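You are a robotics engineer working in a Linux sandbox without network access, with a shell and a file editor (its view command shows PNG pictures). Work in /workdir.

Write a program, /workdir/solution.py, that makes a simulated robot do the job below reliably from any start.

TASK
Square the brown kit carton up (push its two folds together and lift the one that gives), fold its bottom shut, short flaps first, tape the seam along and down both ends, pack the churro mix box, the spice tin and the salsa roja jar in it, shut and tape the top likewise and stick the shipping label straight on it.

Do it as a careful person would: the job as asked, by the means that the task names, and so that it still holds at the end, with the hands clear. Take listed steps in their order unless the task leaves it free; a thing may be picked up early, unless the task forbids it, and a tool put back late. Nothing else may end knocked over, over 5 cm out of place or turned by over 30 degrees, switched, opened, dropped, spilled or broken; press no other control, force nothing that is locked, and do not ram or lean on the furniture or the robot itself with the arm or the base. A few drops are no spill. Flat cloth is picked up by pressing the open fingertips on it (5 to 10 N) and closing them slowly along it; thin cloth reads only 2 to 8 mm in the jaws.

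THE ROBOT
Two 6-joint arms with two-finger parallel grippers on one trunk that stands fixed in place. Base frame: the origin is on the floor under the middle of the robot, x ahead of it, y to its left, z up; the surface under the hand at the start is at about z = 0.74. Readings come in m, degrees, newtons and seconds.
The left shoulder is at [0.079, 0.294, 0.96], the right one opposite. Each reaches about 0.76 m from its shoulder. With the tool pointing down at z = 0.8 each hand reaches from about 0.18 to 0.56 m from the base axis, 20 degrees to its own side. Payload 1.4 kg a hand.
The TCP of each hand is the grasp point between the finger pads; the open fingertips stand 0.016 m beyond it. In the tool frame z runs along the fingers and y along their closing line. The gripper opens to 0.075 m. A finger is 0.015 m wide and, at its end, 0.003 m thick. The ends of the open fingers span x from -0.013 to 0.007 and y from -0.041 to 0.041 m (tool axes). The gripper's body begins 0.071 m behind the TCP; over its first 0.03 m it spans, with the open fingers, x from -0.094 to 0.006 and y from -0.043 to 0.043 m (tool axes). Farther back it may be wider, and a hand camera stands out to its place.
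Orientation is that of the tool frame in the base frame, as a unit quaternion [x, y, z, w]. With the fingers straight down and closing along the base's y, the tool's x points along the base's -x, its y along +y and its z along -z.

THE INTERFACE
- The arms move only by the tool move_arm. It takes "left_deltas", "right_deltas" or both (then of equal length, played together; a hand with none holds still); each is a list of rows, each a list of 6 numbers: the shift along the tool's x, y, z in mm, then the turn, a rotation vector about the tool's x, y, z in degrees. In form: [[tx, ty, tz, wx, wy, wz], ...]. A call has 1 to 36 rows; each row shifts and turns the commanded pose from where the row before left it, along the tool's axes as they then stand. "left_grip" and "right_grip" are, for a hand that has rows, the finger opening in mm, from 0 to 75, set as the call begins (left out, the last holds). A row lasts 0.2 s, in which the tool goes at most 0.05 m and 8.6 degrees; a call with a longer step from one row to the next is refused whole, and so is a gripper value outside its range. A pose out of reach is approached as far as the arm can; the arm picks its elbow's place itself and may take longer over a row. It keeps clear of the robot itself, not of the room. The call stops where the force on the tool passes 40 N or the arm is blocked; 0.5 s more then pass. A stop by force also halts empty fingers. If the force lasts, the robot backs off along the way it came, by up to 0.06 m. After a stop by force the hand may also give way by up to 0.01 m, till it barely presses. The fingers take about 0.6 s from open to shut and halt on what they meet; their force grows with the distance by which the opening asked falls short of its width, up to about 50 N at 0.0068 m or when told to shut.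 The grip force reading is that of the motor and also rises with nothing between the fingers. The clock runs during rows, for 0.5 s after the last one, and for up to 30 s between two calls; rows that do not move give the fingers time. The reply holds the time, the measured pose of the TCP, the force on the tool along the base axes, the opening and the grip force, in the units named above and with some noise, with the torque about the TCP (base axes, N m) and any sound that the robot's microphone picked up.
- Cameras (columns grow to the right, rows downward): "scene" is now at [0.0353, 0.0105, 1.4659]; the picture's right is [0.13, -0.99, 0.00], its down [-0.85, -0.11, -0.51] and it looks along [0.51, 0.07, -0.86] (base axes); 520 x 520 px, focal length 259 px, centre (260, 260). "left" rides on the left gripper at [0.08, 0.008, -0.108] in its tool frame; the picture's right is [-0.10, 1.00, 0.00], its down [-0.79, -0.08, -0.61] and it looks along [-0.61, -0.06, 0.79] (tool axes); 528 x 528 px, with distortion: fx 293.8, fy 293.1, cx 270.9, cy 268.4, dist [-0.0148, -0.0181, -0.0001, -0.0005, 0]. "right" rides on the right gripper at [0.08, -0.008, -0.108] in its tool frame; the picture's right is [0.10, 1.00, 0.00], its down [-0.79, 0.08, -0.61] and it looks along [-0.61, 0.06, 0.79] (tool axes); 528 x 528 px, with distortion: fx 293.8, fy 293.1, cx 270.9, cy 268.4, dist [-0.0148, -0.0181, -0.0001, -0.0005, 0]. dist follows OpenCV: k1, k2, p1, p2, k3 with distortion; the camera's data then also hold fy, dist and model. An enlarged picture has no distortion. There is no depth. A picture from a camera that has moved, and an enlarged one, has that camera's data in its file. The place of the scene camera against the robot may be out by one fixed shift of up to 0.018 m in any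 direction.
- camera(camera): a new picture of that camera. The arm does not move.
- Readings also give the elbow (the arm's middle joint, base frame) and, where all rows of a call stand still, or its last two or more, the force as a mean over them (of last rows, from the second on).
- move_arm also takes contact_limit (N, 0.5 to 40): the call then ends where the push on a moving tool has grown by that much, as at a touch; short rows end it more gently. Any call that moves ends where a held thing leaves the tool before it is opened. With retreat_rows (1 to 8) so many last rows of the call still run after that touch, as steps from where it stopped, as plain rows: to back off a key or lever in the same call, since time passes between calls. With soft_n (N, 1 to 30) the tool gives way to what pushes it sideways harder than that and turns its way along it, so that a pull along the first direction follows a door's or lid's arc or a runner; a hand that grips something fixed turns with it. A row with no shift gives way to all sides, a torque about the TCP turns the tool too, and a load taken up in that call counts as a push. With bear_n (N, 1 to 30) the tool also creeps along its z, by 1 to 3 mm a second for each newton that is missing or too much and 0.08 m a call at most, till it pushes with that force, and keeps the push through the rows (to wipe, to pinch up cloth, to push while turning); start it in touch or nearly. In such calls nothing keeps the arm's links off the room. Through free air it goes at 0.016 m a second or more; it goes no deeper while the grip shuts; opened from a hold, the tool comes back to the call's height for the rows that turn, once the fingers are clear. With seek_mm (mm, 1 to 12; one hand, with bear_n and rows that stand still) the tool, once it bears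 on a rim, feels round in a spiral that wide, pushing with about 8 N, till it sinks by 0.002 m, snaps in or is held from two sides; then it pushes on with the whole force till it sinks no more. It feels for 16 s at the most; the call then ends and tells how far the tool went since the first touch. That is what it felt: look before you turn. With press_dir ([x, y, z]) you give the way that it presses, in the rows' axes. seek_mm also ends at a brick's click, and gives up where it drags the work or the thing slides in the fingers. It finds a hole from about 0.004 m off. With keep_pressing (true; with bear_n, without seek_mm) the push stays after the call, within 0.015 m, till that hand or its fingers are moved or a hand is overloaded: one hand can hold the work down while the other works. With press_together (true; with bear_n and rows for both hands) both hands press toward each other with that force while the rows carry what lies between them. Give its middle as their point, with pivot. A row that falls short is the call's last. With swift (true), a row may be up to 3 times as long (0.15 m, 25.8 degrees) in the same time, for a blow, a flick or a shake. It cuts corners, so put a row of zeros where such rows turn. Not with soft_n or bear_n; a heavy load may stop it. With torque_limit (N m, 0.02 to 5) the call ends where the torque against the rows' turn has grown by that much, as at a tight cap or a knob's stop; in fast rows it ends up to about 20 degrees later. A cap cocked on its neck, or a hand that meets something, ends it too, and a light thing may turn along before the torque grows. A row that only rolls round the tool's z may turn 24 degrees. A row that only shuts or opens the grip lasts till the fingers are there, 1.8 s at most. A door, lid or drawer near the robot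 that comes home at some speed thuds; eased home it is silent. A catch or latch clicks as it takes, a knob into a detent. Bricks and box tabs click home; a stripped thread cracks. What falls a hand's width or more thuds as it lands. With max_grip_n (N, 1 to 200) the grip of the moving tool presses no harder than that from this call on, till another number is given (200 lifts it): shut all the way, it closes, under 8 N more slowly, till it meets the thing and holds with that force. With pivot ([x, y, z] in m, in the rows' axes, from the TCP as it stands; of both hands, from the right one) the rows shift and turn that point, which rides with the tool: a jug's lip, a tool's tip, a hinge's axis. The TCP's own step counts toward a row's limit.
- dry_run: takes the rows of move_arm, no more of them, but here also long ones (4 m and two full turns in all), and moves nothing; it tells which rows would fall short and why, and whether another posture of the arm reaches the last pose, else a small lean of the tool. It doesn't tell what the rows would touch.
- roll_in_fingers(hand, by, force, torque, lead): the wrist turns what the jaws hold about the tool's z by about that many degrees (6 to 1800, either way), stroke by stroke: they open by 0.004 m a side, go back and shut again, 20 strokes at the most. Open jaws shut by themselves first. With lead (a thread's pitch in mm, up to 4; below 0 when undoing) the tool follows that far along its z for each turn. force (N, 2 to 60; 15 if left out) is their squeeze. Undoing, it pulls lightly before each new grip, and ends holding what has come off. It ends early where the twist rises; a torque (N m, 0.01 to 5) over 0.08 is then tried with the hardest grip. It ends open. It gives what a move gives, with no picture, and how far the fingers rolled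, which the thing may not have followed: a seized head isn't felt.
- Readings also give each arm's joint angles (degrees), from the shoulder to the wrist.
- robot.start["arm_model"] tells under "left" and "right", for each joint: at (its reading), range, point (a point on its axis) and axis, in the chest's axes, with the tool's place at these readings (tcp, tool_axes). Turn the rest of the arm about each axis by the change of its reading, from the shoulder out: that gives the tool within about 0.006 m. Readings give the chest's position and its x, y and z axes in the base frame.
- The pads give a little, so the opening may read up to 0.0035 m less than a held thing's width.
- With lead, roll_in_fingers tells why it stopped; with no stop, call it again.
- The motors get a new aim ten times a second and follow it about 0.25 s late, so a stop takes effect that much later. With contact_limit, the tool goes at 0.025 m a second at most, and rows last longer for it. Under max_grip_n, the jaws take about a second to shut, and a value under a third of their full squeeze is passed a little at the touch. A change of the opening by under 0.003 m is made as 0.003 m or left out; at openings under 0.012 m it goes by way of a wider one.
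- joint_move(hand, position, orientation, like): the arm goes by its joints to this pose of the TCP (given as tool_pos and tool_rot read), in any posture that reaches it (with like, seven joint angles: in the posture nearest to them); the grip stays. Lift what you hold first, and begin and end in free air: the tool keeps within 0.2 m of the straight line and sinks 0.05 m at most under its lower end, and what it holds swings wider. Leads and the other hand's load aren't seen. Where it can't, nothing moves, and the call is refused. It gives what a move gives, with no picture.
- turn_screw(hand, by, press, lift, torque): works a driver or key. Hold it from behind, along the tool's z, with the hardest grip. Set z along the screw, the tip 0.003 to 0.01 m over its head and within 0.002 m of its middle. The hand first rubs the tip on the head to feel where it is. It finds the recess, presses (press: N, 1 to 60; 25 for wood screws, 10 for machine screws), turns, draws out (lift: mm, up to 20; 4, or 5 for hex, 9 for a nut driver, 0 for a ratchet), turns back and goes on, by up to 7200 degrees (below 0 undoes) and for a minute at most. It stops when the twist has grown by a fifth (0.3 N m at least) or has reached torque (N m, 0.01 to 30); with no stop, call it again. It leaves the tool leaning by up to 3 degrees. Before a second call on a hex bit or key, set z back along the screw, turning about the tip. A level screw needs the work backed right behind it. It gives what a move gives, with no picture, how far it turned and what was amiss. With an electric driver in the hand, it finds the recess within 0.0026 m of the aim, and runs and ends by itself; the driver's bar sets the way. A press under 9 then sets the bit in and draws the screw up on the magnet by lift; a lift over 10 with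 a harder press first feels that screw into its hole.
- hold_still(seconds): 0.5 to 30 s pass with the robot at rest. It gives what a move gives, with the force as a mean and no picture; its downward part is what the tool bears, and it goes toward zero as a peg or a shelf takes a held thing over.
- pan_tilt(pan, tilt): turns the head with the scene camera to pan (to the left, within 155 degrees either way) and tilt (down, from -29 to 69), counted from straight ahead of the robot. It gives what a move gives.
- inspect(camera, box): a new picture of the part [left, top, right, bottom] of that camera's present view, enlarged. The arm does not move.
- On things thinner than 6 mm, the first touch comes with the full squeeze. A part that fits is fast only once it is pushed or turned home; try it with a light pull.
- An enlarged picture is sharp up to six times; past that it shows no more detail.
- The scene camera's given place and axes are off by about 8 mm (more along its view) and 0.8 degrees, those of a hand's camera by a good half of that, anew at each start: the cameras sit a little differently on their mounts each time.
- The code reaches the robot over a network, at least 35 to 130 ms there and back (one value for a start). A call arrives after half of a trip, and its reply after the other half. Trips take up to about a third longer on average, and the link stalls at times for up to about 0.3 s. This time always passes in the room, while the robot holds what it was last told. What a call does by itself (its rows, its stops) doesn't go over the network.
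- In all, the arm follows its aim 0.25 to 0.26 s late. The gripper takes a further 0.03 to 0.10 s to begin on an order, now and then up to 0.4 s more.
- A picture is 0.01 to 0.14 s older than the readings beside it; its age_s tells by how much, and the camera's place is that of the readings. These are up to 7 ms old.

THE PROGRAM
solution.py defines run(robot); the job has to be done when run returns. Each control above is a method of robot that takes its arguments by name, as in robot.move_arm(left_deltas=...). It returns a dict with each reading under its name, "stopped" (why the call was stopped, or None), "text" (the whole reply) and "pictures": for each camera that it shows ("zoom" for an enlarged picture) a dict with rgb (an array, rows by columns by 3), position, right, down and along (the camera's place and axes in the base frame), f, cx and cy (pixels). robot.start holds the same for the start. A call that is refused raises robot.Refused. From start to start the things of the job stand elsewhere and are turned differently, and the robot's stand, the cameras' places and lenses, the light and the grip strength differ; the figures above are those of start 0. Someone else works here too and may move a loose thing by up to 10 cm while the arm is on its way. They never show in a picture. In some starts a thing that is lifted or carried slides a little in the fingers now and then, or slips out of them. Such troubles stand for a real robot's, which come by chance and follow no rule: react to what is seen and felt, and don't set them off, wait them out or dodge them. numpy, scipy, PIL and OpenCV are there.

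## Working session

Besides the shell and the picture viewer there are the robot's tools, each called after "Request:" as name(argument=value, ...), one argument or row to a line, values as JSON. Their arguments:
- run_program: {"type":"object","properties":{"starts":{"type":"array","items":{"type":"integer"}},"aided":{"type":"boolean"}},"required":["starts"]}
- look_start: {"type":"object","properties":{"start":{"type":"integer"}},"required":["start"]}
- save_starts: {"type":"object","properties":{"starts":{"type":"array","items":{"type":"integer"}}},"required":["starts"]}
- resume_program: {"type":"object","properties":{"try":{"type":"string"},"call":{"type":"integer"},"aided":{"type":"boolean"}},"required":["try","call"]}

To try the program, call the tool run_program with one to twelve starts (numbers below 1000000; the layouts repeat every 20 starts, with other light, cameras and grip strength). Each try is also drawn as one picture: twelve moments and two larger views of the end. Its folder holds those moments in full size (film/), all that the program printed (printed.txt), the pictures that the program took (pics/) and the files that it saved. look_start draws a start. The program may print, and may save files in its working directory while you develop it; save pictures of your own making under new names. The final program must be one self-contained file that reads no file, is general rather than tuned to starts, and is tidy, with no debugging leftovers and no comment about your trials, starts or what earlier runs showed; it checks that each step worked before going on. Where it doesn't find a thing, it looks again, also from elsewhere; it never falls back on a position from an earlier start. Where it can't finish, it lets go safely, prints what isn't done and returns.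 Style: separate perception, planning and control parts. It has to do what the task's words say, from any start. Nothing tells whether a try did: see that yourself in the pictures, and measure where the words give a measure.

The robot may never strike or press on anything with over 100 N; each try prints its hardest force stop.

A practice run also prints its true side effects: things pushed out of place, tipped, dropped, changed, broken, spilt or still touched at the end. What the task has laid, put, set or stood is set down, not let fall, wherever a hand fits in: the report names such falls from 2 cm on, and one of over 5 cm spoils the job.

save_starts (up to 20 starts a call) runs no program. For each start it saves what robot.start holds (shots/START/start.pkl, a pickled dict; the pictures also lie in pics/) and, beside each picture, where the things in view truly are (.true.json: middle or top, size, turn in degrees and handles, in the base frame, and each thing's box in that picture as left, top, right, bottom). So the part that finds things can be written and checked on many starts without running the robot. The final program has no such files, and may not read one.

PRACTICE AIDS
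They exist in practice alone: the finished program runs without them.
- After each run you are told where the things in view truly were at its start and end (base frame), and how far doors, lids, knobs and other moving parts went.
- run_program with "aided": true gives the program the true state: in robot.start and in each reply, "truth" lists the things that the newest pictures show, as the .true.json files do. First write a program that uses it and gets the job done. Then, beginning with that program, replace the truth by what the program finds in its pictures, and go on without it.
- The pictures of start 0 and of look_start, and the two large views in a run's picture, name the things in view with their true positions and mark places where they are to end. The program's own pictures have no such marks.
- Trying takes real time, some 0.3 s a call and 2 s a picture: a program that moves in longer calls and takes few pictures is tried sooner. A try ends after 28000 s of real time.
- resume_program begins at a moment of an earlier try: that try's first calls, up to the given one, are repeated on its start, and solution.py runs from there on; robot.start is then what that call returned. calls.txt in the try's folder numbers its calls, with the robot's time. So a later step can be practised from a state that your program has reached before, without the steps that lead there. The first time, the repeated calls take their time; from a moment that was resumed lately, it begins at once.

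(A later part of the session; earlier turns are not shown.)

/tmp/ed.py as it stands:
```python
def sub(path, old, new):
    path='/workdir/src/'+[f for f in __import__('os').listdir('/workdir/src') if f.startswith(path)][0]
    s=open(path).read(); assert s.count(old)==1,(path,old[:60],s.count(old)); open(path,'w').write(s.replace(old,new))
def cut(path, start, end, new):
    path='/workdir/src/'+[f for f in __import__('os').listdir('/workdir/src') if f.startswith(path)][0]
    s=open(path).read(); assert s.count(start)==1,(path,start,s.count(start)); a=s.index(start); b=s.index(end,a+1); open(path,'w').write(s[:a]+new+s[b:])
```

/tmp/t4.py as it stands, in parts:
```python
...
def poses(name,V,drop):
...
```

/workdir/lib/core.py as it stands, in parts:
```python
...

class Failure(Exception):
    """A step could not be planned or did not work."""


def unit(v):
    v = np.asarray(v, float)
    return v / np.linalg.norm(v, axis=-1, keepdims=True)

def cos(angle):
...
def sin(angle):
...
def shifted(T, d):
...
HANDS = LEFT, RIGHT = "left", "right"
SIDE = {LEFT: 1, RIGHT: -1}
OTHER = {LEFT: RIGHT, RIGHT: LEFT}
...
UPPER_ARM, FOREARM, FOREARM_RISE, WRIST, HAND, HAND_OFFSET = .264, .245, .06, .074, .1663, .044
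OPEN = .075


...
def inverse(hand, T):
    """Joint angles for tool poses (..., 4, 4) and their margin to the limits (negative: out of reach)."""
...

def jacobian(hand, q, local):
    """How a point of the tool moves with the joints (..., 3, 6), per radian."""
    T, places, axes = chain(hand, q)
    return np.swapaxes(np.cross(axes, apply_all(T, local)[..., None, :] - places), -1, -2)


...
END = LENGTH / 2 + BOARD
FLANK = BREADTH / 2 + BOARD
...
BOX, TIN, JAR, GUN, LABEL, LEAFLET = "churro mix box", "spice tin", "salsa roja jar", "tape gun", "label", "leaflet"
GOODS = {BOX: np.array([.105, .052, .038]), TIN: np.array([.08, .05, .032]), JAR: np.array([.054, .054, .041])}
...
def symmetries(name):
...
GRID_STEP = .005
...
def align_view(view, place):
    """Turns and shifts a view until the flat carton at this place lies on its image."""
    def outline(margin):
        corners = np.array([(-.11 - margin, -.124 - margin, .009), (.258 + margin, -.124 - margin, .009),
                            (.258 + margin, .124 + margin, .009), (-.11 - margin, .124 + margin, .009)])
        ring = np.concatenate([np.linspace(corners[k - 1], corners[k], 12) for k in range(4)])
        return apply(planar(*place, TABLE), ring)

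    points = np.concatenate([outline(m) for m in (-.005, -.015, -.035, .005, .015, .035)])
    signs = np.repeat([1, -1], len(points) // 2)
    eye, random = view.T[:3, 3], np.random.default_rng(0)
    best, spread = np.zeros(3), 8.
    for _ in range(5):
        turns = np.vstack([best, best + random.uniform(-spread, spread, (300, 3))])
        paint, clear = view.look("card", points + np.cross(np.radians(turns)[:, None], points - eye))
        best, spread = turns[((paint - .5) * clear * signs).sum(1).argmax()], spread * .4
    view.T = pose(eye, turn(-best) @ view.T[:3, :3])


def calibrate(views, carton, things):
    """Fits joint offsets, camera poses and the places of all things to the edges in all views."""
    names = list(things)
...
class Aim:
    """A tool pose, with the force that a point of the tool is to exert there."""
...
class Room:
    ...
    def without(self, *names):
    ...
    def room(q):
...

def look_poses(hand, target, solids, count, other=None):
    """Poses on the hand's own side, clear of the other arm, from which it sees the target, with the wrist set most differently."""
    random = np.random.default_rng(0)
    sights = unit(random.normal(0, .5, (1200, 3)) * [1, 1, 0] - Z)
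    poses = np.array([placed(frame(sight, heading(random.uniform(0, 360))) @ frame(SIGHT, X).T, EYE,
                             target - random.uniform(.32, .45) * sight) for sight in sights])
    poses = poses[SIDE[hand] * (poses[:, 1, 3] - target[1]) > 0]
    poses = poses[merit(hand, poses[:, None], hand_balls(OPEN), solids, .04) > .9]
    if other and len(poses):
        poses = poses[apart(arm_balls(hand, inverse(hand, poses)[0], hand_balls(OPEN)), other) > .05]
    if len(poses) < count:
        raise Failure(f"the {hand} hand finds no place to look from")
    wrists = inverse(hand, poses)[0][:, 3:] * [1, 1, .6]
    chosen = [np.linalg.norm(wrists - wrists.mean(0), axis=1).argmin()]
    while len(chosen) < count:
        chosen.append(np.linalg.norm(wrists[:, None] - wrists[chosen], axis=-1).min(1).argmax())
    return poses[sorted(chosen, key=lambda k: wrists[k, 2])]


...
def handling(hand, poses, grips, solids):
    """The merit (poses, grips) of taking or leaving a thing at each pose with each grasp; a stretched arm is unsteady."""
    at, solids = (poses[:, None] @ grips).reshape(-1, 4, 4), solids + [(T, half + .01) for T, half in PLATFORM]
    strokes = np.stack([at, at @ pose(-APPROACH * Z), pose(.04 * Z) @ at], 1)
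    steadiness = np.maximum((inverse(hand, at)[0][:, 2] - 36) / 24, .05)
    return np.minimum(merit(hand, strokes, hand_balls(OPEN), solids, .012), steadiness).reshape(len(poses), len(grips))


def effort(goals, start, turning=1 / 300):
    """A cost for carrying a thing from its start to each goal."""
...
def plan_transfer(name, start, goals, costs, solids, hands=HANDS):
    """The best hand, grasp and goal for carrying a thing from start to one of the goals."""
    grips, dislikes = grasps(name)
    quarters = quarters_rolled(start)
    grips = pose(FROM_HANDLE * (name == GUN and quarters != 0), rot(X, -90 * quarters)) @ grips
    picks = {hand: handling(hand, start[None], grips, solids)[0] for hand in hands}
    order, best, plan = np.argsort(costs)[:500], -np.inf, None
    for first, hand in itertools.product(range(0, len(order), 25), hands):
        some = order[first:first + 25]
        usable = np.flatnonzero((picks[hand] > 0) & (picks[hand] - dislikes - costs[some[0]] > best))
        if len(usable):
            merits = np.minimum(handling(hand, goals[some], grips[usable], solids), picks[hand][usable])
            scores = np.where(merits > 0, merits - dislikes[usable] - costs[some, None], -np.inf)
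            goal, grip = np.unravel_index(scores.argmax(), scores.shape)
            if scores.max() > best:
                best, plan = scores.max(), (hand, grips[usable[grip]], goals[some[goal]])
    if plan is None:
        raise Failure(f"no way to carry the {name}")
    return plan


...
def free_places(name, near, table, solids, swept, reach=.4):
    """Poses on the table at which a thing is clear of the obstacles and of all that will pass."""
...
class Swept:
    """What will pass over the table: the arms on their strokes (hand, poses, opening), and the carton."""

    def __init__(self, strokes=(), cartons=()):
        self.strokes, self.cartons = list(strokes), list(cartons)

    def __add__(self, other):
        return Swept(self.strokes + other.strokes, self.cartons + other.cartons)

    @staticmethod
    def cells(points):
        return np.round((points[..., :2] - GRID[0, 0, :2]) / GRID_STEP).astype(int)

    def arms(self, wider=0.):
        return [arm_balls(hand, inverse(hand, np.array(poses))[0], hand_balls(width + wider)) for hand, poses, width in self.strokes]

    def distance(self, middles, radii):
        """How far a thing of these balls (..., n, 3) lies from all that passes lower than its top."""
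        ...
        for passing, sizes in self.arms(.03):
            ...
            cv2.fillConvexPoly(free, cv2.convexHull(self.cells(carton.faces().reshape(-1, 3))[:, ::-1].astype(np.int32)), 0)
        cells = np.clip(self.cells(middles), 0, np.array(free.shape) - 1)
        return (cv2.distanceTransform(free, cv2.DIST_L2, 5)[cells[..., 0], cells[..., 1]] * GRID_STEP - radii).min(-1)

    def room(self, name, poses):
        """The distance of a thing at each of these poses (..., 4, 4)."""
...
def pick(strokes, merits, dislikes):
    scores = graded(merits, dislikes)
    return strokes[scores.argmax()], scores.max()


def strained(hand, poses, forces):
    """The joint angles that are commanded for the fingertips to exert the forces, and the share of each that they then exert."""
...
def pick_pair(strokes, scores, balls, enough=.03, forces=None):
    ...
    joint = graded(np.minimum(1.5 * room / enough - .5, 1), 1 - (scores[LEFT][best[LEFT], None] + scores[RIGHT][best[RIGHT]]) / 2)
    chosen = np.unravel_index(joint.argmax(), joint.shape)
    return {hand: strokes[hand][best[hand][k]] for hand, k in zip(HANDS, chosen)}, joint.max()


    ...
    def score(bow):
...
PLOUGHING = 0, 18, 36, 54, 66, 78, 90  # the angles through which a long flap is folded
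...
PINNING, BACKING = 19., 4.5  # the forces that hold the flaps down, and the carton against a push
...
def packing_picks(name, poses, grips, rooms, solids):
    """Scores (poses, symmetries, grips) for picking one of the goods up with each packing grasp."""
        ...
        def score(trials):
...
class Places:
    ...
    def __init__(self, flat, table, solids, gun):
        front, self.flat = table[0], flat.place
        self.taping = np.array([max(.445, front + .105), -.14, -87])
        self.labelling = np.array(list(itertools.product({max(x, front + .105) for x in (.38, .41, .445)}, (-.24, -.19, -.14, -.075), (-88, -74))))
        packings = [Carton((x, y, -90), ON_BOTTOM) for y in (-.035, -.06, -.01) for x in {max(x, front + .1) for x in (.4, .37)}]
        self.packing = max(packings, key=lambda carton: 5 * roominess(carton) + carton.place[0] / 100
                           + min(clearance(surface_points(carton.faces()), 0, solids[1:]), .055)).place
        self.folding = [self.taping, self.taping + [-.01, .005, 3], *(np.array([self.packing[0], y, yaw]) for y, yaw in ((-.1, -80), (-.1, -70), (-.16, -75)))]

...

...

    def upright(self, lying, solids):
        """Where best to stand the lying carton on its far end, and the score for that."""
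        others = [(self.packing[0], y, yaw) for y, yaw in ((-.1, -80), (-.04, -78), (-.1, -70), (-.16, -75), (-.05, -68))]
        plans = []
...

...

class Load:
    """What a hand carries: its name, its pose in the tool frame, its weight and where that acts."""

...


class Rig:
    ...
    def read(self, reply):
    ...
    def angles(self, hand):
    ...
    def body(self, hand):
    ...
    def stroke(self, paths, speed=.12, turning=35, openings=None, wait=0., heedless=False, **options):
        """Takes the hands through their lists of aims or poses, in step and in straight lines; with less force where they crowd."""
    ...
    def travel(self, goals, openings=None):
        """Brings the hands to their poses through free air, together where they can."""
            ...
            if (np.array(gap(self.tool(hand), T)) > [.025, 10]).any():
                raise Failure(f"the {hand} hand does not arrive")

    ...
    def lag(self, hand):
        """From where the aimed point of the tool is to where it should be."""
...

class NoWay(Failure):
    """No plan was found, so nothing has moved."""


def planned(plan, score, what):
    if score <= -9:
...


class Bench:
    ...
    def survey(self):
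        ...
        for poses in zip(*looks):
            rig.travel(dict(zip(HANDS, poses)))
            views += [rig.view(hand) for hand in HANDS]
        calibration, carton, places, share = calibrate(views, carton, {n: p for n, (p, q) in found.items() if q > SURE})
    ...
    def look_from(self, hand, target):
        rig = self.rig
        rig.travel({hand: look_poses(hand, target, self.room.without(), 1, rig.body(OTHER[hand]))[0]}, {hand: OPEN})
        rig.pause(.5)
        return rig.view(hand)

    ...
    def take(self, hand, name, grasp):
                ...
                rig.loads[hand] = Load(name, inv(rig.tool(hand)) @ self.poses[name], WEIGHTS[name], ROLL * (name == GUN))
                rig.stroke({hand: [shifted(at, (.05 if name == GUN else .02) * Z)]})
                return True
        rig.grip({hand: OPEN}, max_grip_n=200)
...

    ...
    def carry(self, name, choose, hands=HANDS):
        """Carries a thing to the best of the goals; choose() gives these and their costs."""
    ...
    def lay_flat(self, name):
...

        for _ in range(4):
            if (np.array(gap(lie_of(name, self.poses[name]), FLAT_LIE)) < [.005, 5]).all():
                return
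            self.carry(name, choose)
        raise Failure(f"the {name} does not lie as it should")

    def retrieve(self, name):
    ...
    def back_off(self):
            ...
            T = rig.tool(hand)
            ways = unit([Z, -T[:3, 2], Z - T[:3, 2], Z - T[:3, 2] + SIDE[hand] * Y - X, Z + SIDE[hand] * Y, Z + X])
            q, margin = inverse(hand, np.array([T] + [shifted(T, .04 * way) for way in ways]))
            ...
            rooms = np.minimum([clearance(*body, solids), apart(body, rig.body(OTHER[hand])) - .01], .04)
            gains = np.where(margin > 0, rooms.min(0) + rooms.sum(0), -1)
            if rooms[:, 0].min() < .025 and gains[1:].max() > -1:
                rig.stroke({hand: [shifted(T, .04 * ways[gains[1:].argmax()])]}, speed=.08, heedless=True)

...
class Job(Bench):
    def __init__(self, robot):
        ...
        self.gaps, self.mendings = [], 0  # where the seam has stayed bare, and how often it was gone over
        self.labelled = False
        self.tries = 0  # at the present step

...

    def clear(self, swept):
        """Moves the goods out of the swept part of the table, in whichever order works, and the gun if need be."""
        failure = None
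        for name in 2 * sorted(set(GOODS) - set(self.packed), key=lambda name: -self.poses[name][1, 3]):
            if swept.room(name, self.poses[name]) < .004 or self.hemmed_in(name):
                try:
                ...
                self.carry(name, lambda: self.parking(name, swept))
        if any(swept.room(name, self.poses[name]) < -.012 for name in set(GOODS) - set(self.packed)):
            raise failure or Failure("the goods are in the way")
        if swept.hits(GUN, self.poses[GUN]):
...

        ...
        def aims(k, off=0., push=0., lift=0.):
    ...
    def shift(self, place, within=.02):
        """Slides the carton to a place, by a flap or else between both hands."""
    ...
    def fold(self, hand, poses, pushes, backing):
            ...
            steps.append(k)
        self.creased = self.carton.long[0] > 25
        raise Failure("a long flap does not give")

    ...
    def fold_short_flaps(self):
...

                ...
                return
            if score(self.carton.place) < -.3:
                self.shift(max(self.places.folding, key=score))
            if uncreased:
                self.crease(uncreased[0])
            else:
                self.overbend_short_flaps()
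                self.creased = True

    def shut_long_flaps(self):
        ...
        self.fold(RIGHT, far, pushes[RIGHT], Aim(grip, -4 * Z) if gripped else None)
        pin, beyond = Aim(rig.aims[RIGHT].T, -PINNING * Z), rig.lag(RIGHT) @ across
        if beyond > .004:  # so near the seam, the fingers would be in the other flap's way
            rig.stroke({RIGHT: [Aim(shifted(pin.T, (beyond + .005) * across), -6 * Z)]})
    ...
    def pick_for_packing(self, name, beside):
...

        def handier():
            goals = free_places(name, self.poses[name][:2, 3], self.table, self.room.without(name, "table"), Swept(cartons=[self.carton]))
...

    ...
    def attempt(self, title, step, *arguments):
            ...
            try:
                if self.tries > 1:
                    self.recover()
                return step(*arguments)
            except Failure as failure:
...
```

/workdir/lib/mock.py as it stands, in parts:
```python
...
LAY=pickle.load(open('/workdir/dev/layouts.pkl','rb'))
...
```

```bash
cd /workdir; cat > /tmp/e1.py <<'EOF'
exec(open('/tmp/ed.py').read())
# failures
sub('00','''class Failure(Exception):
    """A step could not be planned or did not work."""
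''','''class Failure(Exception):
    """A step could not be planned or did not work."""


class NoWay(Failure):
    """No plan was found, so nothing has moved."""
''')
cut('70','class NoWay(Failure):','def planned(','')
sub('60','''class Load:''','''class Astray(Failure):
    """A hand has come to rest far from its goal."""


class Load:''')
sub('60','raise Failure(f"the {hand} hand does not arrive")','raise Astray(f"the {hand} hand does not arrive")')
# looking
sub('52','''    poses = poses[SIDE[hand] * (poses[:, 1, 3] - target[1]) > 0]
''','''    poses = poses[(SIDE[hand] * (poses[:, 1, 3] - target[1]) > 0) & (inverse(hand, poses)[0][:, 1] > -40)]
''')
sub('70','''            rig.travel(dict(zip(HANDS, poses)))
''','''            with contextlib.suppress(Astray):
                rig.travel(dict(zip(HANDS, poses)))
''')
sub('70','''        rig.travel({hand: look_poses(hand, target, self.room.without(), 1, rig.body(OTHER[hand]))[0]}, {hand: OPEN})
''','''        with contextlib.suppress(Astray):
            rig.travel({hand: look_poses(hand, target, self.room.without(), 1, rig.body(OTHER[hand]))[0]}, {hand: OPEN})
''')
# variety on later tries
sub('52','''def look_poses(hand''','''class Choice:
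    """Chooses the best of the plans; where a step keeps failing, one that is nearly as good."""
    leeway, random = 0., np.random.default_rng(0)

    @classmethod
    def among(cls, scores):
        return np.unravel_index((scores + cls.leeway * cls.random.random(scores.shape)).argmax(), scores.shape)


def look_poses(hand''')
sub('52','goal, grip = np.unravel_index(scores.argmax(), scores.shape)','goal, grip = Choice.among(scores)')
sub('52','raise Failure(f"no way to carry the {name}")','raise NoWay(f"there is no way to carry the {name}")')
sub('54','return strokes[scores.argmax()], scores.max()\n\n\ndef strained','return strokes[Choice.among(scores)], scores.max()\n\n\ndef strained')
sub('54','chosen = np.unravel_index(joint.argmax(), joint.shape)','chosen = Choice.among(joint)')
sub('80','''            try:
                if self.tries > 1:
''','''            Choice.leeway = .15 * np.clip(self.tries - 2, 0, 3)
            try:
                if self.tries > 1:
''')
# the table's edge
sub('58','''        front, self.flat = table[0], flat.place
        self.taping = np.array([max(.445, front + .105), -.14, -87])
        self.labelling = np.array(list(itertools.product({max(x, front + .105) for x in (.38, .41, .445)}, (-.24, -.19, -.14, -.075), (-88, -74))))
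''','''        front, self.front, self.flat = table[0], table[0], flat.place
        self.taping = self.inboard(.445, -.14, -87)
        self.labelling = np.unique([self.inboard(*place) for place in itertools.product((.38, .41, .445), (-.24, -.19, -.14, -.075), (-88, -74))], axis=0)
''')
sub('58','*(np.array([self.packing[0], y, yaw]) for y, yaw in ((-.1, -80), (-.1, -70), (-.16, -75)))]','*(self.inboard(self.packing[0], y, yaw) for y, yaw in ((-.1, -80), (-.1, -70), (-.16, -75)))]')
sub('58','others = [(self.packing[0], y, yaw) for y, yaw in','others = [self.inboard(self.packing[0], y, yaw) for y, yaw in')
sub('58','''    def upright(self, lying, solids):''','''    def inboard(self, x, y, yaw, margin=.02):
        """The place, moved ahead until all corners of the standing carton are so far from the table's edge."""
        return np.array([max(x, self.front + margin + END * abs(cos(yaw)) + FLANK * abs(sin(yaw))), y, yaw])

    def upright(self, lying, solids):''')
sub('80','''            if score(self.carton.place) < -.3:
                self.shift(max(self.places.folding, key=score))
''','''            if score(self.carton.place) < -.3:
                self.shift(max(self.places.folding, key=score))
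            elif self.places.inboard(*self.carton.place, .004)[0] > self.carton.place[0]:
                with contextlib.suppress(NoWay):
                    self.shift(max([self.places.inboard(*self.carton.place, .026), *self.places.folding], key=score), .012)
''')
# the gun and the stretched arm
sub('52','steadiness = np.maximum((inverse(hand, at)[0][:, 2] - 36) / 24, .05)','steadiness = np.maximum((inverse(hand, strokes[:, ::2])[0][..., 2].min(1) - 39) / 24, .05)')
sub('70','''            ways = unit([Z, -T[:3, 2],''','''            ways = unit([Z, inward(hand, T), -T[:3, 2],''')
sub('70','''            gains = np.where(margin > 0, rooms.min(0) + rooms.sum(0), -1)
            if rooms[:, 0].min() < .025 and gains[1:].max() > -1:''','''            stretch = np.maximum(STRETCHED - q[:, 2], 0)
            gains = np.where(margin > 0, rooms.min(0) + rooms.sum(0) - .004 * stretch, -1)
            if (rooms[:, 0].min() < .025 or stretch[0] > 0) and gains[1:].max() > -1:''')
sub('70','''                rig.stroke({hand: [shifted(at, (.05 if name == GUN else .02) * Z)]})
''','''                stretched = rig.angles(hand)[2] < STRETCHED + 6
                rig.stroke({hand: [shifted(at, (.05 if name == GUN else .02) * (Z + .35 * stretched * inward(hand, at)))]})
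''')
sub('10','''OPEN = .075
''','''STRETCHED = 44  # below this angle of the elbow, the joints' friction reads as a great force
OPEN = .075
''')
sub('10','''def jacobian(hand''','''def inward(hand, T):
    """The level way from the tool toward the arm's shoulder."""
    return unit(([.06, .3 * SIDE[hand], 0] - T[:3, 3]) * [1, 1, 0])


def jacobian(hand''')
sub('52','.min(1) - 39) / 24, .05)','.min(1) - STRETCHED + 5) / 24, .05)')
# goods that stand in each other's way
sub('52','''    """What will pass over the table: the arms on their strokes (hand, poses, opening), and the carton."""

    def __init__(self, strokes=(), cartons=()):
        self.strokes, self.cartons = list(strokes), list(cartons)

    def __add__(self, other):
        return Swept(self.strokes + other.strokes, self.cartons + other.cartons)
''','''    """What will pass over the table: the arms on their strokes (hand, poses, opening), the carton, and goods at their middles."""

    def __init__(self, strokes=(), cartons=(), spots=()):
        self.strokes, self.cartons, self.spots = list(strokes), list(cartons), list(spots)

    def __add__(self, other):
        return Swept(self.strokes + other.strokes, self.cartons + other.cartons, self.spots + other.spots)
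''')
sub('52','''        cells = np.clip(self.cells(middles)''','''        for spot in self.spots:
            cv2.circle(free, self.cells(spot)[::-1].tolist(), int(.07 / GRID_STEP), 0, -1)
        cells = np.clip(self.cells(middles)''')
sub('80','''    def clear(self, swept):
        """Moves the goods out of the swept part of the table, in whichever order works, and the gun if need be."""
        failure = None
        for name in 2 * sorted(set(GOODS) - set(self.packed), key=lambda name: -self.poses[name][1, 3]):
''','''    def clear(self, swept, *but):
        """Moves the goods out of the swept part of the table, in whichever order works, and the gun if need be."""
        failure, goods = None, set(GOODS) - {*self.packed, *but}
        for name in 2 * sorted(goods, key=lambda name: -self.poses[name][1, 3]):
''')
sub('80','for name in set(GOODS) - set(self.packed)):\n            raise failure','for name in goods):\n            raise failure')
cut('80','        def handier():','        for _ in range(4):\n            scores = packing_picks','''        def handier(*ignored):
            start, solids = self.poses[name], self.room.without(name, *ignored)
            goals = free_places(name, start[:2, 3], self.table, self.room.without(name, "table", *ignored), Swept(cartons=[self.carton]))
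            goals = goals[np.argsort(effort(goals, start) - 4 * goals[:, 1, 3])[:600]]
            picks = packing_picks(name, goals, grips, rooms, solids).max((1, 2))
            return goals[picks > -9], effort(goals[picks > -9], start) - picks[picks > -9]

        def make_room():
            """Moves the other goods from where this one could be taken, or else laid handier."""
            others, T = set(GOODS) - set(self.packed), self.poses[name]
            solids, strokes = self.room.without(*others), []
            if packing_picks(name, T[None], grips, rooms, solids).max() <= -9:
                hand, grasp, goal = plan_transfer(name, T, *handier(*others), solids)
                strokes, T = [(hand, [T @ grasp, goal @ grasp], OPEN)], goal
            side, k = Choice.among(packing_picks(name, T[None], grips, rooms, solids)[0])
            strokes.append((LEFT, [T @ symmetries(name)[side] @ grips[k]], OPEN))
            self.clear(Swept(strokes, [self.carton], [T[:3, 3], self.poses[name][:3, 3]]), name)

''')
sub('80','''        for _ in range(4):
            scores = packing_picks(name, self.poses[name][None], grips, rooms, self.room.without(name))[0]
            side, k = np.unravel_index(scores.argmax(), scores.shape)
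            if scores.max() <= -9:
                self.carry(name, handier)
''','''        for _ in range(5):
            scores = packing_picks(name, self.poses[name][None], grips, rooms, self.room.without(name))[0]
            side, k = Choice.among(scores)
            if scores.max() <= -9:
                try:
                    self.carry(name, handier)
                except NoWay:
                    make_room()
''')
# a near flap that stalls
sub('80','''        self.labelled = False
        self.tries''','''        self.stalls = 0  # how often a long flap has not given
        self.labelled = False
        self.tries''')
sub('80','''        self.creased = self.carton.long[0] > 25
        raise Failure("a long flap does not give")''','''        self.creased, self.stalls = self.carton.long[0] > 25, self.stalls + (hand == LEFT)
        raise Failure(f"a long flap does not give under the {hand} hand, at about {PLOUGHING[k - 1]} degrees")''')
sub('80','''        pin, beyond = Aim(rig.aims[RIGHT].T, -PINNING * Z), rig.lag(RIGHT) @ across
''','''        farther = (0, .008, .014)[self.stalls % 3]
        pin, beyond = Aim(shifted(rig.aims[RIGHT].T, farther * across), -PINNING * Z), rig.lag(RIGHT) @ across + farther
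''')
EOF
python /tmp/e1.py && ./mk.sh && python -c "import ast;ast.parse(open('lib/core.py').read())"; grep -n "inward" src/*.py | cut -c1-140; grep -n "def without" -A6 src/50_room.py; cat lib/harness.py | head -120
```

```text
src/10_arm.py:84:def inward(hand, T):
src/30_vision.py:166:        inward = unit(corners[behind] - corners).repeat(counts, 0)
src/30_vision.py:170:        depth = ((view.project(points + .001 * inward) - uv) * self.normal).sum(1)
src/30_vision.py:175:        usable &= (1 - nearest_hits(eye, points + .002 * inward, faces)) * view.distance(points) < .002
src/30_vision.py:181:            usable &= (flush * np.abs(np.cross(along, inward))).sum(1) > .001
src/54_carton.py:145:    """Tool axes that lean from a board's inward normal by these angles toward the tool's x and y, and how far they lea
src/70_bench.py:184:                rig.stroke({hand: [shifted(at, (.05 if name == GUN else .02) * (Z + .35 * stretched * inward(hand, at)))
src/70_bench.py:274:            ways = unit([Z, inward(hand, T), -T[:3, 2], Z - T[:3, 2], Z - T[:3, 2] + SIDE[hand] * Y - X, Z + SIDE[hand] 
src/80_job.py:283:        flap, inward, last = np.equal(LONG, LONG[hand == LEFT]), unit(pushes[0] * [1, 1, 0]), len(poses) - 1
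src/80_job.py:289:            paths = {hand: [Aim(shifted(leaning_into(poses[k], pushes[k], .009), sway + farther * inward + AHEAD[hand][k] 
src/80_job.py:296:            arrived = k == last and lag @ (inward - Z) < .016
src/80_job.py:297:            if k > 2 and (lag[2] > .024 or lag @ inward < -.032 or np.linalg.norm(sway) > .018) or arrived and abs(lag[2])
src/80_job.py:300:                return sway + farther * inward
90:    def without(self, *names):
91-        return [s for name, solids in self.solids.items() if name not in names for s in solids]
92-
93-
94-def ease(hand, poses, balls, solids):
95-    """For tool poses (..., 4, 4): the joints' margin and the clearance of the arm."""
96-    q, margin = inverse(hand, poses)
"""dev harness: logging, checkpoints for resume"""
import os,re,sys,time,pickle,contextlib,traceback,glob
import numpy as np, cv2
from core import *
np.set_printoptions(precision=3,suppress=True,linewidth=200)
class Spy:
    def __init__(s,robot,n=0): s.r=robot;s.start=robot.start;s.Refused=robot.Refused;s.n=n;s.truth={};s.clock=0;s.see(robot.start)
    seen={}
    def odd(s,l):
        k=re.sub(r'[-\d.]+','',l)[:40];s.seen[k]=s.seen.get(k,0)+1
        if s.seen[k]<=2 or 'heard' in l: print(f'[{s.n}]  text:',l[:150])
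    def see(s,rep):
        s.clock=rep.get('clock',s.clock)
        t=rep.get('truth') or []
        if isinstance(t,dict): t=t.get('things',[])
        for x in t: s.truth[x['name']]=x
    def __getattr__(s,name):
        f=getattr(s.r,name)
        def call(**k):
            try: rep=f(**k)
            finally: s.n+=1
            s.see(rep)
            if rep.get('stopped'):
                print('  !stopped',name,rep['stopped'])
                with open('stops.txt','a') as g: print(s.n,name,{a:(np.round(b,1).tolist() if isinstance(b,list) else b) for a,b in k.items()},'\n',rep['text'],file=g)
            if name=='dry_run' and 'other arm' in rep['text']: print(f'[{s.n}]  crowded',[f.name for f in traceback.extract_stack()][-5:-3],re.findall(r'row \d+: [^;)]*',rep['text'])[:1])
            elif name in('move_arm','joint_move','hold_still'):
                for l in rep['text'].splitlines():
                    if 'heard' in l and 'rip' not in l or not re.match(r'\s*(left|right|clock|chest|head|heard|pic|scene|truth|stopped|time|$)',l,re.I): s.odd(l)
            return rep
        return call
SPY=None;DRY=False
def start_no():
    m=re.search(r'start(\d+)',os.getcwd());return int(m.group(1)) if m else -1
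def say(*a): print(f'[{SPY.n} {SPY.clock:.0f}s]',*a)
def save(job,tag):
    r=job.rig.robot;job.rig.robot=None
    pickle.dump((job,SPY.n,SPY.truth),open(f'ck_{tag}.pkl','wb'));job.rig.robot=r
def load(path):
    job,SPY.n,SPY.truth=pickle.load(open(path,'rb'));job.rig.robot=SPY
    if not hasattr(job.rig,'routes'): job.rig.routes={h:[] for h in HANDS}
    if not hasattr(job,'gaps'): job.gaps=[];job.mendings=0;job.tries=1;job.rig.sounds=''
    if DRY:
        m=SPY.r;m.job=job;Bench.belief=lambda b:b.carton and b.carton.faces();rig=job.rig;m.T={h:rig.tool(h) for h in HANDS};m.th.update(job.poses);m.w=dict(rig.widths)
        for h,l in rig.loads.items(): m.held[h]=l and (l.name,l.T)
        rig.calibration=Calibration();rig.commanded=dict(m.T);rig.read(m.reply());rig.scene=m.start['pictures']['scene']
    elif 'left_tool_pos' in SPY.start: job.rig.read(SPY.start)
    return job
def snap(job,p,r=.2,tag=''):
    v=job.rig.view('scene',CORNERS*r*[1,1,.5]+p);cv2.imwrite(f'snap_{SPY.n:03d}{tag}.png',v.rgb[...,::-1]);return v
def tr(name,*keys):
    t=SPY.truth.get(name)
    return t and [t.get(k) for k in keys or ('centre','yaw','tilt')]
def flaps(end):
    return [SPY.truth.get(f'brown kit carton {w} {end} flap',{}).get('now') for w in WALLS]
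def corner():
    for k,t in SPY.truth.items():
        if 'left wall' in k: return t['now']
        if 'back wall' in k: return 180-t['now']
def main(robot,body):
    global SPY
    SPY=Spy(robot)
    with open('log.txt','w',buffering=1) as f, contextlib.redirect_stdout(f):
        try: body(SPY)
        except Exception: traceback.print_exc(limit=-4,file=f)
        say('end')
TRACE=None
def n0(v): return '['+' '.join('%.0f'%x if x is not None else '-' for x in v)+']'
def trace(job):
    """logs every move to trace.txt"""
    global TRACE,JOB
    JOB=job;keep_views()
    TRACE=open('trace.txt','a',buffering=1);send=Rig.send
    def logged(rig,commands,*a,**k):
        names=[f.name for f in traceback.extract_stack()[:-1] if f.name not in('send','logged','main','run','<module>')][-3:]
        before=dict(rig.commanded)
        try: send(rig,commands,*a,**k)
        except Stopped as e:
            if not DRY and 'left the tool' not in str(e):
                pickle.dump((before,commands,rig.reply|{'pictures':0}),open(f'stop_{SPY.n}.pkl','wb'));rig.view('scene')
                for h in commands: rig.view(h)
            raise
        finally:
            G=job.carton.ground[:3,:3] if job.carton else np.eye(3);t=''
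            for h in [h for h in HANDS if h in commands or rig.aims[h].force.any()]:
                A=rig.aims[h];t+=f" {h[0].upper()}{'' if rig.shares[h]==1 else '*%.2f'%rig.shares[h]} lag{n0((apply(rig.tool(h),A.at)-apply(A.T,A.at))@G*1e3)} F{n0(np.array(rig.reply[h+'_contact_force'])@G)} w{rig.widths[h]*1e3:.0f}"
            c=tr('brown kit carton');end='top' if job.carton and job.carton.stance==ON_BOTTOM else 'bottom'
            snd=' '.join(re.findall(r'[^.\n]*(?:heard|ound:|microphone)[^.\n]*',rig.reply['text']))
            if c: t+=f" | {n0(np.array(c[0])*1e3)} {c[1]:.0f} {c[2]} c{corner() or 0:.0f} {n0(flaps(end))}"
            print(f"{SPY.n} {SPY.clock:.0f}s {'/'.join(names)}{t} {snd} {rig.reply['stopped'] or ''}",file=TRACE)
            if 'lay_label' in names and LEFT in commands and not DRY and 'shift' not in names and 'rest' not in names:
                print('   label',tr('shipping label','centre','yaw','tilt'),'tip',n0(apply(rig.tool(LEFT),fingertip())*1e3),file=TRACE)
                rig.view(LEFT);rig.view('scene',apply(rig.tool(LEFT),CORNERS*.1))
    Rig.send=logged
def hsnap(job,hand,tag='h'): cv2.imwrite(f'snap_{SPY.n+1:03d}{tag}.png',job.rig.view(hand).rgb[...,::-1])
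def true_carton(job):
    t=tr('brown kit carton')
    if not t: return job.carton
    c=job.carton;yaw=c.place[2]+wrap(t[1]-c.place[2],180);p=np.array(t[0])[:2]
    n=heading(yaw+90)[:2];p=p+.077*n*np.sign((c.place[:2]-p)@n);return c.but(place=(p[0],p[1],yaw))
def true_gun(job):
    """corrects the load pose by the truth (gun not flat)"""
    rig=job.rig;g=SPY.truth['red tape gun'];T=rig.tool(RIGHT)@rig.loads[RIGHT].T;h,c=apply(inv(T),[g['handles'][0],g['centre']])
    a=unit([.094,.017,0]);b=unit(c-h);ax=np.cross(a,b);D=pose(h,turn(np.degrees(ax)));say('gun error',n0(h*1e3),n0(np.degrees(ax)));rig.loads[RIGHT].T=rig.loads[RIGHT].T@D
def look_at(hand,target,facing,solids,other,dist=(.45,.65)):
    r=np.random.default_rng(0);S=unit(r.normal(0,1,(20000,3)));S=S[(S@facing<-.25)&(S[:,2]<-.1)&(S[:,0]<.35)]
    P=np.array([placed(frame(s,unit(r.normal(0,1,3)))@frame(unit([-.7,0,.79]),X).T,EYE,target-r.uniform(*dist)*s) for s in S]);m=merit(hand,P[:,None],hand_balls(OPEN),solids,.03);P,S=P[m>.5],S[m>.5]
    d=apart(arm_balls(hand,inverse(hand,P)[0],hand_balls(OPEN)),other);k=np.argmax(np.minimum(d,.05)*20-.5*np.abs(S@facing+.65));say('look',S[k],d[k]);return P[k]
def hzoom(job,hand,p,r):
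    rig=job.rig
    if not hasattr(rig,'hv') or hand not in rig.hv: rig.hv={hand:rig.view(hand)}
    v=rig.hv[hand];v.readings=dict(rig.readings);v.T=rig.calibration.camera_pose(v);uv=v.project(np.array([p]))[0];d=np.linalg.norm(p-v.T[:3,3]);k=int(293*r/d);uv=np.clip(uv,k,527-k)
    pic=rig.robot.inspect(camera=hand,box=[int(uv[0]-k),int(uv[1]-k),int(uv[0]+k),int(uv[1]+k)])['pictures']['zoom'];cv2.imwrite(f'snap_{SPY.n:03d}h.png',pic['rgb'][...,::-1])
def watch(job):
    """logs the roller's steps"""
    for name in ('bear','sight'):
        def wrapd(r,*a,f=getattr(Roller,name),name=name,**k):
            out=f(r,*a,**k);rig=r.rig;c=r.carton;G=rig.tool(RIGHT)@rig.loads[RIGHT].T;g=SPY.truth.get('red tape gun');t=''
            if g:
                tc=true_carton(job);h,m=np.array(g['handles'][0]),np.array(g['centre']);d=m-apply(G,[.094,.017,0]);t=n0(apply(inv(tc.lid),apply(G,ROLLER)+d+(d-(h-G[:3,3]))*1.4)*1e3)+' box'+n0((tc.place-c.place)*[1e3,1e3,1])
```

```bash
cd /workdir; sed -i 's/def inward(hand, T)/def homeward(hand, T)/' src/10_arm.py; sed -i 's/inward(hand, at)/homeward(hand, at)/; s/inward(hand, T)/homeward(hand, T)/' src/70_bench.py; sed -n 120,220p lib/harness.py | cut -c1-220; N=30 PAT='^==|FAIL|Error|core.py|put|take' ./dd 11 5
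```

```text
                tc=true_carton(job);h,m=np.array(g['handles'][0]),np.array(g['centre']);d=m-apply(G,[.094,.017,0]);t=n0(apply(inv(tc.lid),apply(G,ROLLER)+d+(d-(h-G[:3,3]))*1.4)*1e3)+' box'+n0((tc.place-c.place)*[1e3,1e3,
            say(name,n0(np.multiply(a,[1e3,1,1][:len(a)])),'%.0f'%(1e3*(out or 0)),'RIP'*("rip" in rig.sounds),'at',n0(apply(inv(c.lid),apply(G,ROLLER)+r.error(G))*1e3),'true',t,'F',n0(rig.exerted(RIGHT)@c.lid[:3,:3]),'e
        setattr(Roller,name,wrapd)
def ends(job):
    rig=job.rig;c=job.carton
    for h in HANDS:
        rig.travel({h:look_at(h,apply(c.lid,[-END*SIDE[h],0,-.02]),-SIDE[h]*c.lid[:3,0],job.room.without(),rig.body(OTHER[h]),(.25,.4))},{h:OPEN});hsnap(job,h,h[0]);job.rest(h)
    snap(job,c.lid[:3,3])

def keep_views():
    """saves each view with its pose and the truth, for offline vision work"""
    view=Rig.view
    def logged(rig,*a,**k):
        v=view(rig,*a,**k)
        if not DRY: pickle.dump((dict(camera=v.camera,T=v.T,K=v.K,dist=v.dist,mount=v.mount,readings=v.readings,clear=v.clear.astype(bool),png=cv2.imencode('.png',v.rgb)[1]),SPY.truth,
            [f.name for f in traceback.extract_stack()[:-1]][-4:],JOB and (JOB.carton,JOB.poses)),open(f'view_{SPY.n:03d}.pkl','wb'))
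        return v
    Rig.view=logged
JOB=None
def get_view(path):
    d,truth,names,state=pickle.load(open(path,'rb'));K=d['K']
    v=View(d['camera'],dict(rgb=cv2.imdecode(d['png'],1),f=K[0,0],fy=K[1,1],cx=K[0,2],cy=K[1,2],dist=d['dist']),d['T'])
    v.clear=d['clear'].astype(np.float32);v.mount=d['mount'];v.readings=d['readings'];v.truth=truth;v.names=names;v.state=state;return v

TN={BOX:BOX,TIN:TIN,JAR:JAR,GUN:'red tape gun',LABEL:'shipping label'}
def true_place(job):
    """true place of the carton in the program's convention, and its tilt"""
    t=tr('brown kit carton')
    if not t: return None
    if t[0][2]<.76: return np.array([*t[0][:2],t[1]])
    if job.carton.stance==LYING: return np.array([*t[0][:2],job.carton.place[2]+wrap(t[1]-job.carton.place[2],180)])
    return true_carton(job).place
def spy_on(job):
    """logs failures, sightings and picks"""
    def wrap_(cls,name,after):
        f=getattr(cls,name)
        def g(s,*a,**k):
            out=f(s,*a,**k);after(s,out,*a);return out
        setattr(cls,name,g)
    def sighted(b,out,*a):
        c,fit=out;t=true_place(b);who=[f.name for f in traceback.extract_stack()[:-2] if f.name not in('g','attempt','see_carton','main','body','run','<module>','h')][-2:]
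        say(' see','/'.join(who),'%.2f'%fit,c.stance[:9],n0(c.place*[1e3,1e3,1]),'c%.0f'%c.corner,n0([*c.short,*c.long]),'err',t is not None and n0((c.place-t)*[1e3,1e3,1]),'c%.0f'%(corner() or 0),n0(flaps('top' if c.sta
    def confirmed(b,out,name,*a):
        t=SPY.truth.get(TN[name]);p=place_of(b.poses[name]) if name in b.poses else np.zeros(3)
        say(' confirm',name[:5],out,n0(p*[1e3,1e3,1]),t and n0([*((p[:2]-(t['handles'][0] if name==GUN else t['centre'])[:2])*1e3),wrap(p[2]-t['yaw'],180)*(name!=JAR)]))
    wrap_(Job,'label_on_carton',lambda b,o:say(' label at',o is not None and n0(o*[1e3,1e3,1]),tr('shipping label','centre','yaw','tilt')));wrap_(Bench,'sight_carton',sighted);wrap_(Bench,'confirm',confirmed);wrap_(Bench
    init=Failure.__init__
    def failed(e,*a):
        init(e,*a);who=[f.name for f in traceback.extract_stack()[:-1] if f.name not in('g','attempt','main','body','run','<module>','send','logged')][-4:]
        if who[-1]!='find_route': say('FAIL','/'.join(who),str(a[0])[:110])
    Failure.__init__=failed
def whole(robot,resume=None,first=0,last=99):
    Bench.belief=lambda b:b.carton and b.carton.faces()
    b=load(resume) if resume else Job(robot)
    trace(b);watch(b);spy_on(b)
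    if DRY: robot.r.job=b
    try:
        for k,step in list(enumerate(b.steps()))[first:last]:
            b.attempt(*step);say('DONE',k,step[0]);save(b,str(k))
            if k in(3,8,9) and not DRY: snap(b,b.carton.lid[:3,3],.16)
    except Failure: traceback.print_exc(limit=-3,file=sys.stdout)
    if last==99:
        b.let_go()
        if GUN in b.homes: b.return_gun()
        b.let_go()
        if b.carton.stance==ON_BOTTOM and not DRY: ends(b)
    return b
== 11
[784 1195s] DONE 10 putting the tape gun back
== time 1199 cpu 175 pics 145 beyond []
== 5
[727 1114s] FAIL whole/stick_label/lay_label/planned there is no way to stick the label on
[731 1119s] FAIL whole/stick_label/lay_label/planned there is no way to stick the label on
[734 1123s] FAIL whole/stick_label/lay_label/planned there is no way to stick the label on
[737 1126s] FAIL whole/stick_label/lay_label/planned there is no way to stick the label on
[740 1130s] FAIL whole/stick_label/lay_label/planned there is no way to stick the label on
[743 1134s] FAIL whole/stick_label/lay_label/planned there is no way to stick the label on
[746 1138s] FAIL whole/stick_label/lay_label/planned there is no way to stick the label on
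  File "/workdir/lib/core.py", line 3436, in stick_label
  File "/workdir/lib/core.py", line 3409, in lay_label
  File "/workdir/lib/core.py", line 2398, in planned
== time 1161 cpu 168 pics 154 beyond []
```

```bash
cd /workdir; cat > /tmp/e2.py <<'EOF'
exec(open('/tmp/ed.py').read())
sub('58','np.unique([self.inboard(*place) for place in itertools.product((.38, .41, .445), (-.24, -.19, -.14, -.075), (-88, -74))], axis=0)','np.array(list(itertools.product({max(x, front + .105) for x in (.38, .41, .445)}, (-.24, -.19, -.14, -.075), (-88, -74))))')
EOF
python /tmp/e2.py; grep -E "see |DONE|confirm tape|carry" /tmp/d5.txt | cut -c1-110 | awk '{k=$3 $4 $6 $7 $8 $9 $10} k!=p{print} {p=k}' | head -70; grep -E "DONE|confirm tape" /tmp/d11.txt | cut -c1-110
```

```text
[21 18s]  confirm tape  True [552 -712 -1] None
[21 18s] DONE 0 finding the things
[61 106s]  see slide_flat/expect_carton 0.30 lying [513 -213 -65] c2 [0 0 0 0] err False c0 [- - - -]
[64 114s]  see square_up/slide_flat 0.73 lying [489 -110 -102] c2 [0 0 0 0] err False c0 [- - - -]
[67 117s]  see break_open/expect_carton 0.73 lying [489 -109 -102] c2 [0 0 0 0] err False c0 [- - - -]
[75 137s]  see square_up/square 0.77 lying [492 -96 -102] c90 [0 0 0 0] err False c0 [- - - -]
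[75 137s] DONE 1 squaring the carton
[79 146s]  see lead/expect_carton 0.79 lying [492 -97 -102] c90 [0 0 0 0] err False c0 [- - - -]
[85 155s]  see roll_up/lead 0.62 on its op [505 -50 -68] c89 [0 0 0 0] err False c0 [- - - -]
[85 155s] DONE 2 standing it bottom up
[90 162s]  confirm tape  True [556 -716 -3] None
[100 173s]  confirm tape  True [493 -549 43] None
[103 184s]  see lead/expect_carton 0.59 on its op [504 -50 -69] c89 [0 0 0 0] err False c0 [- - - -]
[109 191s]  see shift/lead 0.65 on its op [463 -135 -85] c89 [0 0 0 0] err False c0 [- - - -]
[113 198s]  see crease/expect_carton 0.72 on its op [461 -132 -85] c86 [0 0 0 0] err False c0 [- - - -]
[120 208s]  see fold_short_flaps/crease 0.82 on its op [462 -134 -85] c88 [27 0 0 0] err False c0 [- - - -]
[122 212s]  see crease/expect_carton 0.79 on its op [461 -134 -86] c87 [27 0 0 0] err False c0 [- - - -]
[129 223s]  see fold_short_flaps/crease 0.81 on its op [460 -134 -86] c87 [27 27 0 0] err False c0 [- - - -]
[132 228s]  see overbend_short_flaps/expect_carton 0.87 on its op [459 -133 -86] c87 [27 27 0 0] err False c0 
[141 245s]  see fold_short_flaps/overbend_short_flaps 0.91 on its op [459 -134 -86] c87 [90 90 0 0] err False 
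[144 253s]  see shut_long_flaps/expect_carton 0.90 on its op [458 -133 -87] c87 [90 90 0 0] err False c0 [- - 
[168 282s]  see tape/prepare_taping 0.68 on its op [459 -136 -87] c88 [90 90 90 90] err False c0 [- - - -]
[172 285s]  see tape/prepare_taping 0.53 on its op [458 -138 -87] c89 [90 90 90 90] err False c0 [- - - -]
[175 290s]  confirm tape  True [490 -548 47] None
[227 366s]  see seal/tape_is_whole 0.83 on its op [457 -138 -87] c88 [90 90 90 90] err False c0 [- - - -]
[229 366s]  see tape/prepare_taping 0.82 on its op [457 -138 -88] c87 [90 90 90 90] err False c0 [- - - -]
[232 373s]  see tape/prepare_taping 0.66 on its op [455 -137 -88] c86 [90 90 90 90] err False c0 [- - - -]
[235 378s]  confirm tape  True [490 -548 47] None
[275 438s]  see seal/tape_is_whole 0.82 on its op [455 -137 -89] c86 [90 90 90 90] err False c0 [- - - -]
[277 438s]  see tape/prepare_taping 0.82 on its op [455 -138 -89] c85 [90 90 90 90] err False c0 [- - - -]
[280 445s]  see tape/prepare_taping 0.63 on its op [454 -137 -89] c85 [90 90 90 90] err False c0 [- - - -]
[283 449s]  confirm tape  True [490 -548 47] None
[325 511s]  see seal/tape_is_whole 0.83 on its op [453 -138 -90] c85 [90 90 90 90] err False c0 [- - - -]
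[327 511s]  see tape/prepare_taping 0.80 on its op [453 -138 -90] c84 [90 90 90 90] err False c0 [- - - -]
[330 518s]  see tape/prepare_taping 0.63 on its op [452 -138 -90] c85 [90 90 90 90] err False c0 [- - - -]
[333 523s]  confirm tape  True [490 -548 47] None
[375 585s]  see seal/tape_is_whole 0.82 on its op [451 -138 -91] c84 [90 90 90 90] err False c0 [- - - -]
[376 585s] DONE 3 shutting and taping its bottom
[379 591s]  see turn/expect_carton 0.81 on its op [451 -138 -91] c84 [90 90 90 90] err False c0 [- - - -]
[383 598s]  see turn_over/turn 0.80 lying [474 -140 -87] c90 [90 90 90 90] err False c0 [- - - -]
[386 607s]  see lead/expect_carton 0.69 lying [475 -141 -87] c90 [90 90 90 90] err False c0 [- - - -]
[392 616s]  see roll_up/lead 0.81 on its sh [469 -10 -90] c90 [0 0 0 0] err False c0 [- - - -]
[392 616s] DONE 4 turning it over
[412 640s]  see whole/pack 0.80 on its sh [469 -9 -90] c90 [0 0 0 0] err False c0 [- - - -]
[414 644s]  see pack/expect_carton 0.79 on its sh [468 -9 -90] c90 [0 0 0 0] err False c0 [- - - -]
[419 653s] DONE 5 packing the churro mix box
[427 661s]  see whole/pack 0.81 on its sh [468 -9 -90] c90 [0 0 0 0] err False c0 [- - - -]
[429 665s]  see pack/expect_carton 0.78 on its sh [468 -9 -90] c90 [0 0 0 0] err False c0 [- - - -]
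[434 673s] DONE 6 packing the spice tin
[442 682s]  see whole/pack 0.77 on its sh [467 -9 -90] c89 [0 0 0 0] err False c0 [- - - -]
[444 686s]  see pack/expect_carton 0.73 on its sh [467 -8 -90] c89 [0 0 0 0] err False c0 [- - - -]
[449 694s] DONE 7 packing the salsa roja jar
[453 706s]  see lead/expect_carton 0.71 on its sh [466 -8 -90] c89 [0 0 0 0] err False c0 [- - - -]
[459 713s]  see shift/lead 0.84 on its sh [486 -100 -80] c89 [0 0 0 0] err False c0 [- - - -]
[461 716s]  see crease/expect_carton 0.63 on its sh [485 -96 -80] c87 [0 0 0 0] err False c0 [- - - -]
[468 727s]  see fold_short_flaps/crease 0.81 on its sh [486 -99 -81] c88 [27 0 0 0] err False c0 [- - - -]
[470 729s]  see crease/expect_carton 0.82 on its sh [485 -99 -81] c88 [27 0 0 0] err False c0 [- - - -]
[477 740s]  see fold_short_flaps/crease 0.87 on its sh [485 -99 -81] c87 [27 27 0 0] err False c0 [- - - -]
[480 743s]  see overbend_short_flaps/expect_carton 0.88 on its sh [484 -99 -81] c87 [27 27 0 0] err False c0 [
[489 760s]  see fold_short_flaps/overbend_short_flaps 0.92 on its sh [484 -99 -81] c88 [90 90 0 0] err False c
[493 767s]  see lead/expect_carton 0.90 on its sh [483 -98 -82] c87 [90 90 0 0] err False c0 [- - - -]
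[499 773s]  see shift/lead 0.88 on its sh [473 -140 -87] c87 [90 90 0 0] err False c0 [- - - -]
[502 778s]  see shut_long_flaps/expect_carton 0.90 on its sh [472 -139 -88] c87 [90 90 0 0] err False c0 [- - 
[533 807s]  see tape/prepare_taping 0.36 on its sh [473 -143 -88] c89 [90 90 90 90] err False c0 [- - - -]
[535 810s]  see tape/prepare_taping 0.51 on its sh [473 -142 -87] c88 [90 90 90 90] err False c0 [- - - -]
[539 814s]  see tape/prepare_taping 0.65 on its sh [473 -143 -87] c88 [90 90 90 90] err False c0 [- - - -]
[542 818s]  confirm tape  True [490 -548 47] None
[590 896s]  see seal/tape_is_whole 0.69 on its sh [473 -142 -88] c87 [90 90 90 90] err False c0 [- - - -]
[592 896s]  see tape/prepare_taping 0.71 on its sh [473 -142 -89] c86 [90 90 90 90] err False c0 [- - - -]
[595 903s]  see tape/prepare_taping 0.67 on its sh [472 -141 -88] c85 [90 90 90 90] err False c0 [- - - -]
[21 19s]  confirm tape  True [458 -590 3] None
[21 19s] DONE 0 finding the things
[63 125s] DONE 1 squaring the carton
[73 145s] DONE 2 standing it bottom up
[78 152s]  confirm tape  True [457 -591 3] None
[88 162s]  confirm tape  True [467 -548 45] None
[171 279s]  confirm tape  True [469 -547 45] None
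[223 356s]  confirm tape  True [469 -547 45] None
[233 371s]  confirm tape  True [469 -547 45] None
[273 432s]  confirm tape  True [469 -547 45] None
[283 446s]  confirm tape  True [469 -547 45] None
[322 508s]  confirm tape  True [469 -547 45] None
[332 521s]  confirm tape  True [469 -547 45] None
[371 583s]  confirm tape  True [469 -547 45] None
[374 585s] DONE 3 shutting and taping its bottom
[390 621s] DONE 4 turning it over
[405 642s] DONE 5 packing the churro mix box
[420 662s] DONE 6 packing the spice tin
[435 683s] DONE 7 packing the salsa roja jar
[528 805s]  confirm tape  True [469 -547 45] None
[580 882s]  confirm tape  True [469 -547 45] None
[590 898s]  confirm tape  True [469 -547 45] None
[630 956s]  confirm tape  True [469 -547 45] None
[640 972s]  confirm tape  True [469 -547 45] None
[680 1031s]  confirm tape  True [469 -547 45] None
[690 1048s]  confirm tape  True [469 -547 45] None
[730 1108s]  confirm tape  True [469 -547 45] None
[733 1110s] DONE 8 shutting and taping its top
[770 1181s] DONE 9 sticking the label on
[774 1185s]  confirm tape  True [466 -549 45] None
[784 1195s]  confirm tape  True [455 -591 3] None
[784 1195s] DONE 10 putting the tape gun back
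```

```bash
cd /workdir; grep -n "LAY" mock.py lib/*.py | head -5 | cut -c1-250; ls runs/070_start65 | head; ls shots | tr '\n' ' '; python - <<'EOF'
import sys;sys.path.insert(0,'/workdir/lib');sys.path.insert(0,'/workdir')
from mock import *
for k in (5,11,8,2,0):
    L=LAY[k];print(k,type(L), {a:(np.round(b,3).tolist() if not isinstance(b,(dict,str)) else '..') for a,b in L.items()} if isinstance(L,dict) else L)
EOF
grep -il "table" runs/070_start65/* 2>/dev/null; head -c 1500 runs/070_start65/report.txt 2>/dev/null
```

```text
lib/core.py:1785:LAYING, HOLDING = 6.5, np.array([-2.5, 0, -17])  # the forces with which tape is rolled on, and the carton held against that
lib/core.py:1813:        pressing = q + straining(RIGHT, q, apply(inv(TAPING_GRASP), ROLLER), (LAYING + 1) * steps[-1][1])[0]
lib/core.py:2737:    def bear(self, along, elevation, force=LAYING, rolling=False):
lib/core.py:2770:                self.bear(*end, LAYING + .5 * bool(swerve), rolling=True)
lib/mock.py:4:LAY=pickle.load(open('/workdir/dev/layouts.pkl','rb'))
calls.txt
film
film.png
pics
printed.txt
solution.py
0 1 10 11 12 13 14 15 16 17 18 19 2 3 4 5 6 7 8 9 5 <class 'dict'> {'carton': [0.519, -0.215, -65.0], 'things': '..', 'table': [0.37, 0.29, -0.955], 'leaflet': [0.86, -0.325, -104.128], 'start': '..'}
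11 <class 'dict'> {'carton': [0.517, -0.198, -106.0], 'things': '..', 'table': [0.305, 0.29, -0.945], 'leaflet': [0.814, -0.266, -96.088], 'start': '..'}
8 <class 'dict'> {'carton': [0.514, -0.251, -91.0], 'things': '..', 'table': [0.265, 0.265, -0.985], 'leaflet': [0.698, -0.371, -94.383], 'start': '..'}
2 <class 'dict'> {'carton': [0.5, -0.18, -90.0], 'things': '..', 'table': [0.325, 0.375, -0.87], 'leaflet': [0.779, -0.285, -90.849], 'start': '..'}
0 <class 'dict'> {'carton': [0.371, -0.08, -73.0], 'things': '..', 'table': [0.22, 0.53, -0.7], 'leaflet': [0.68, -0.151, -85.293], 'start': '..'}
runs/070_start65/solution.pygrep: mock.py: No such file or directory
```

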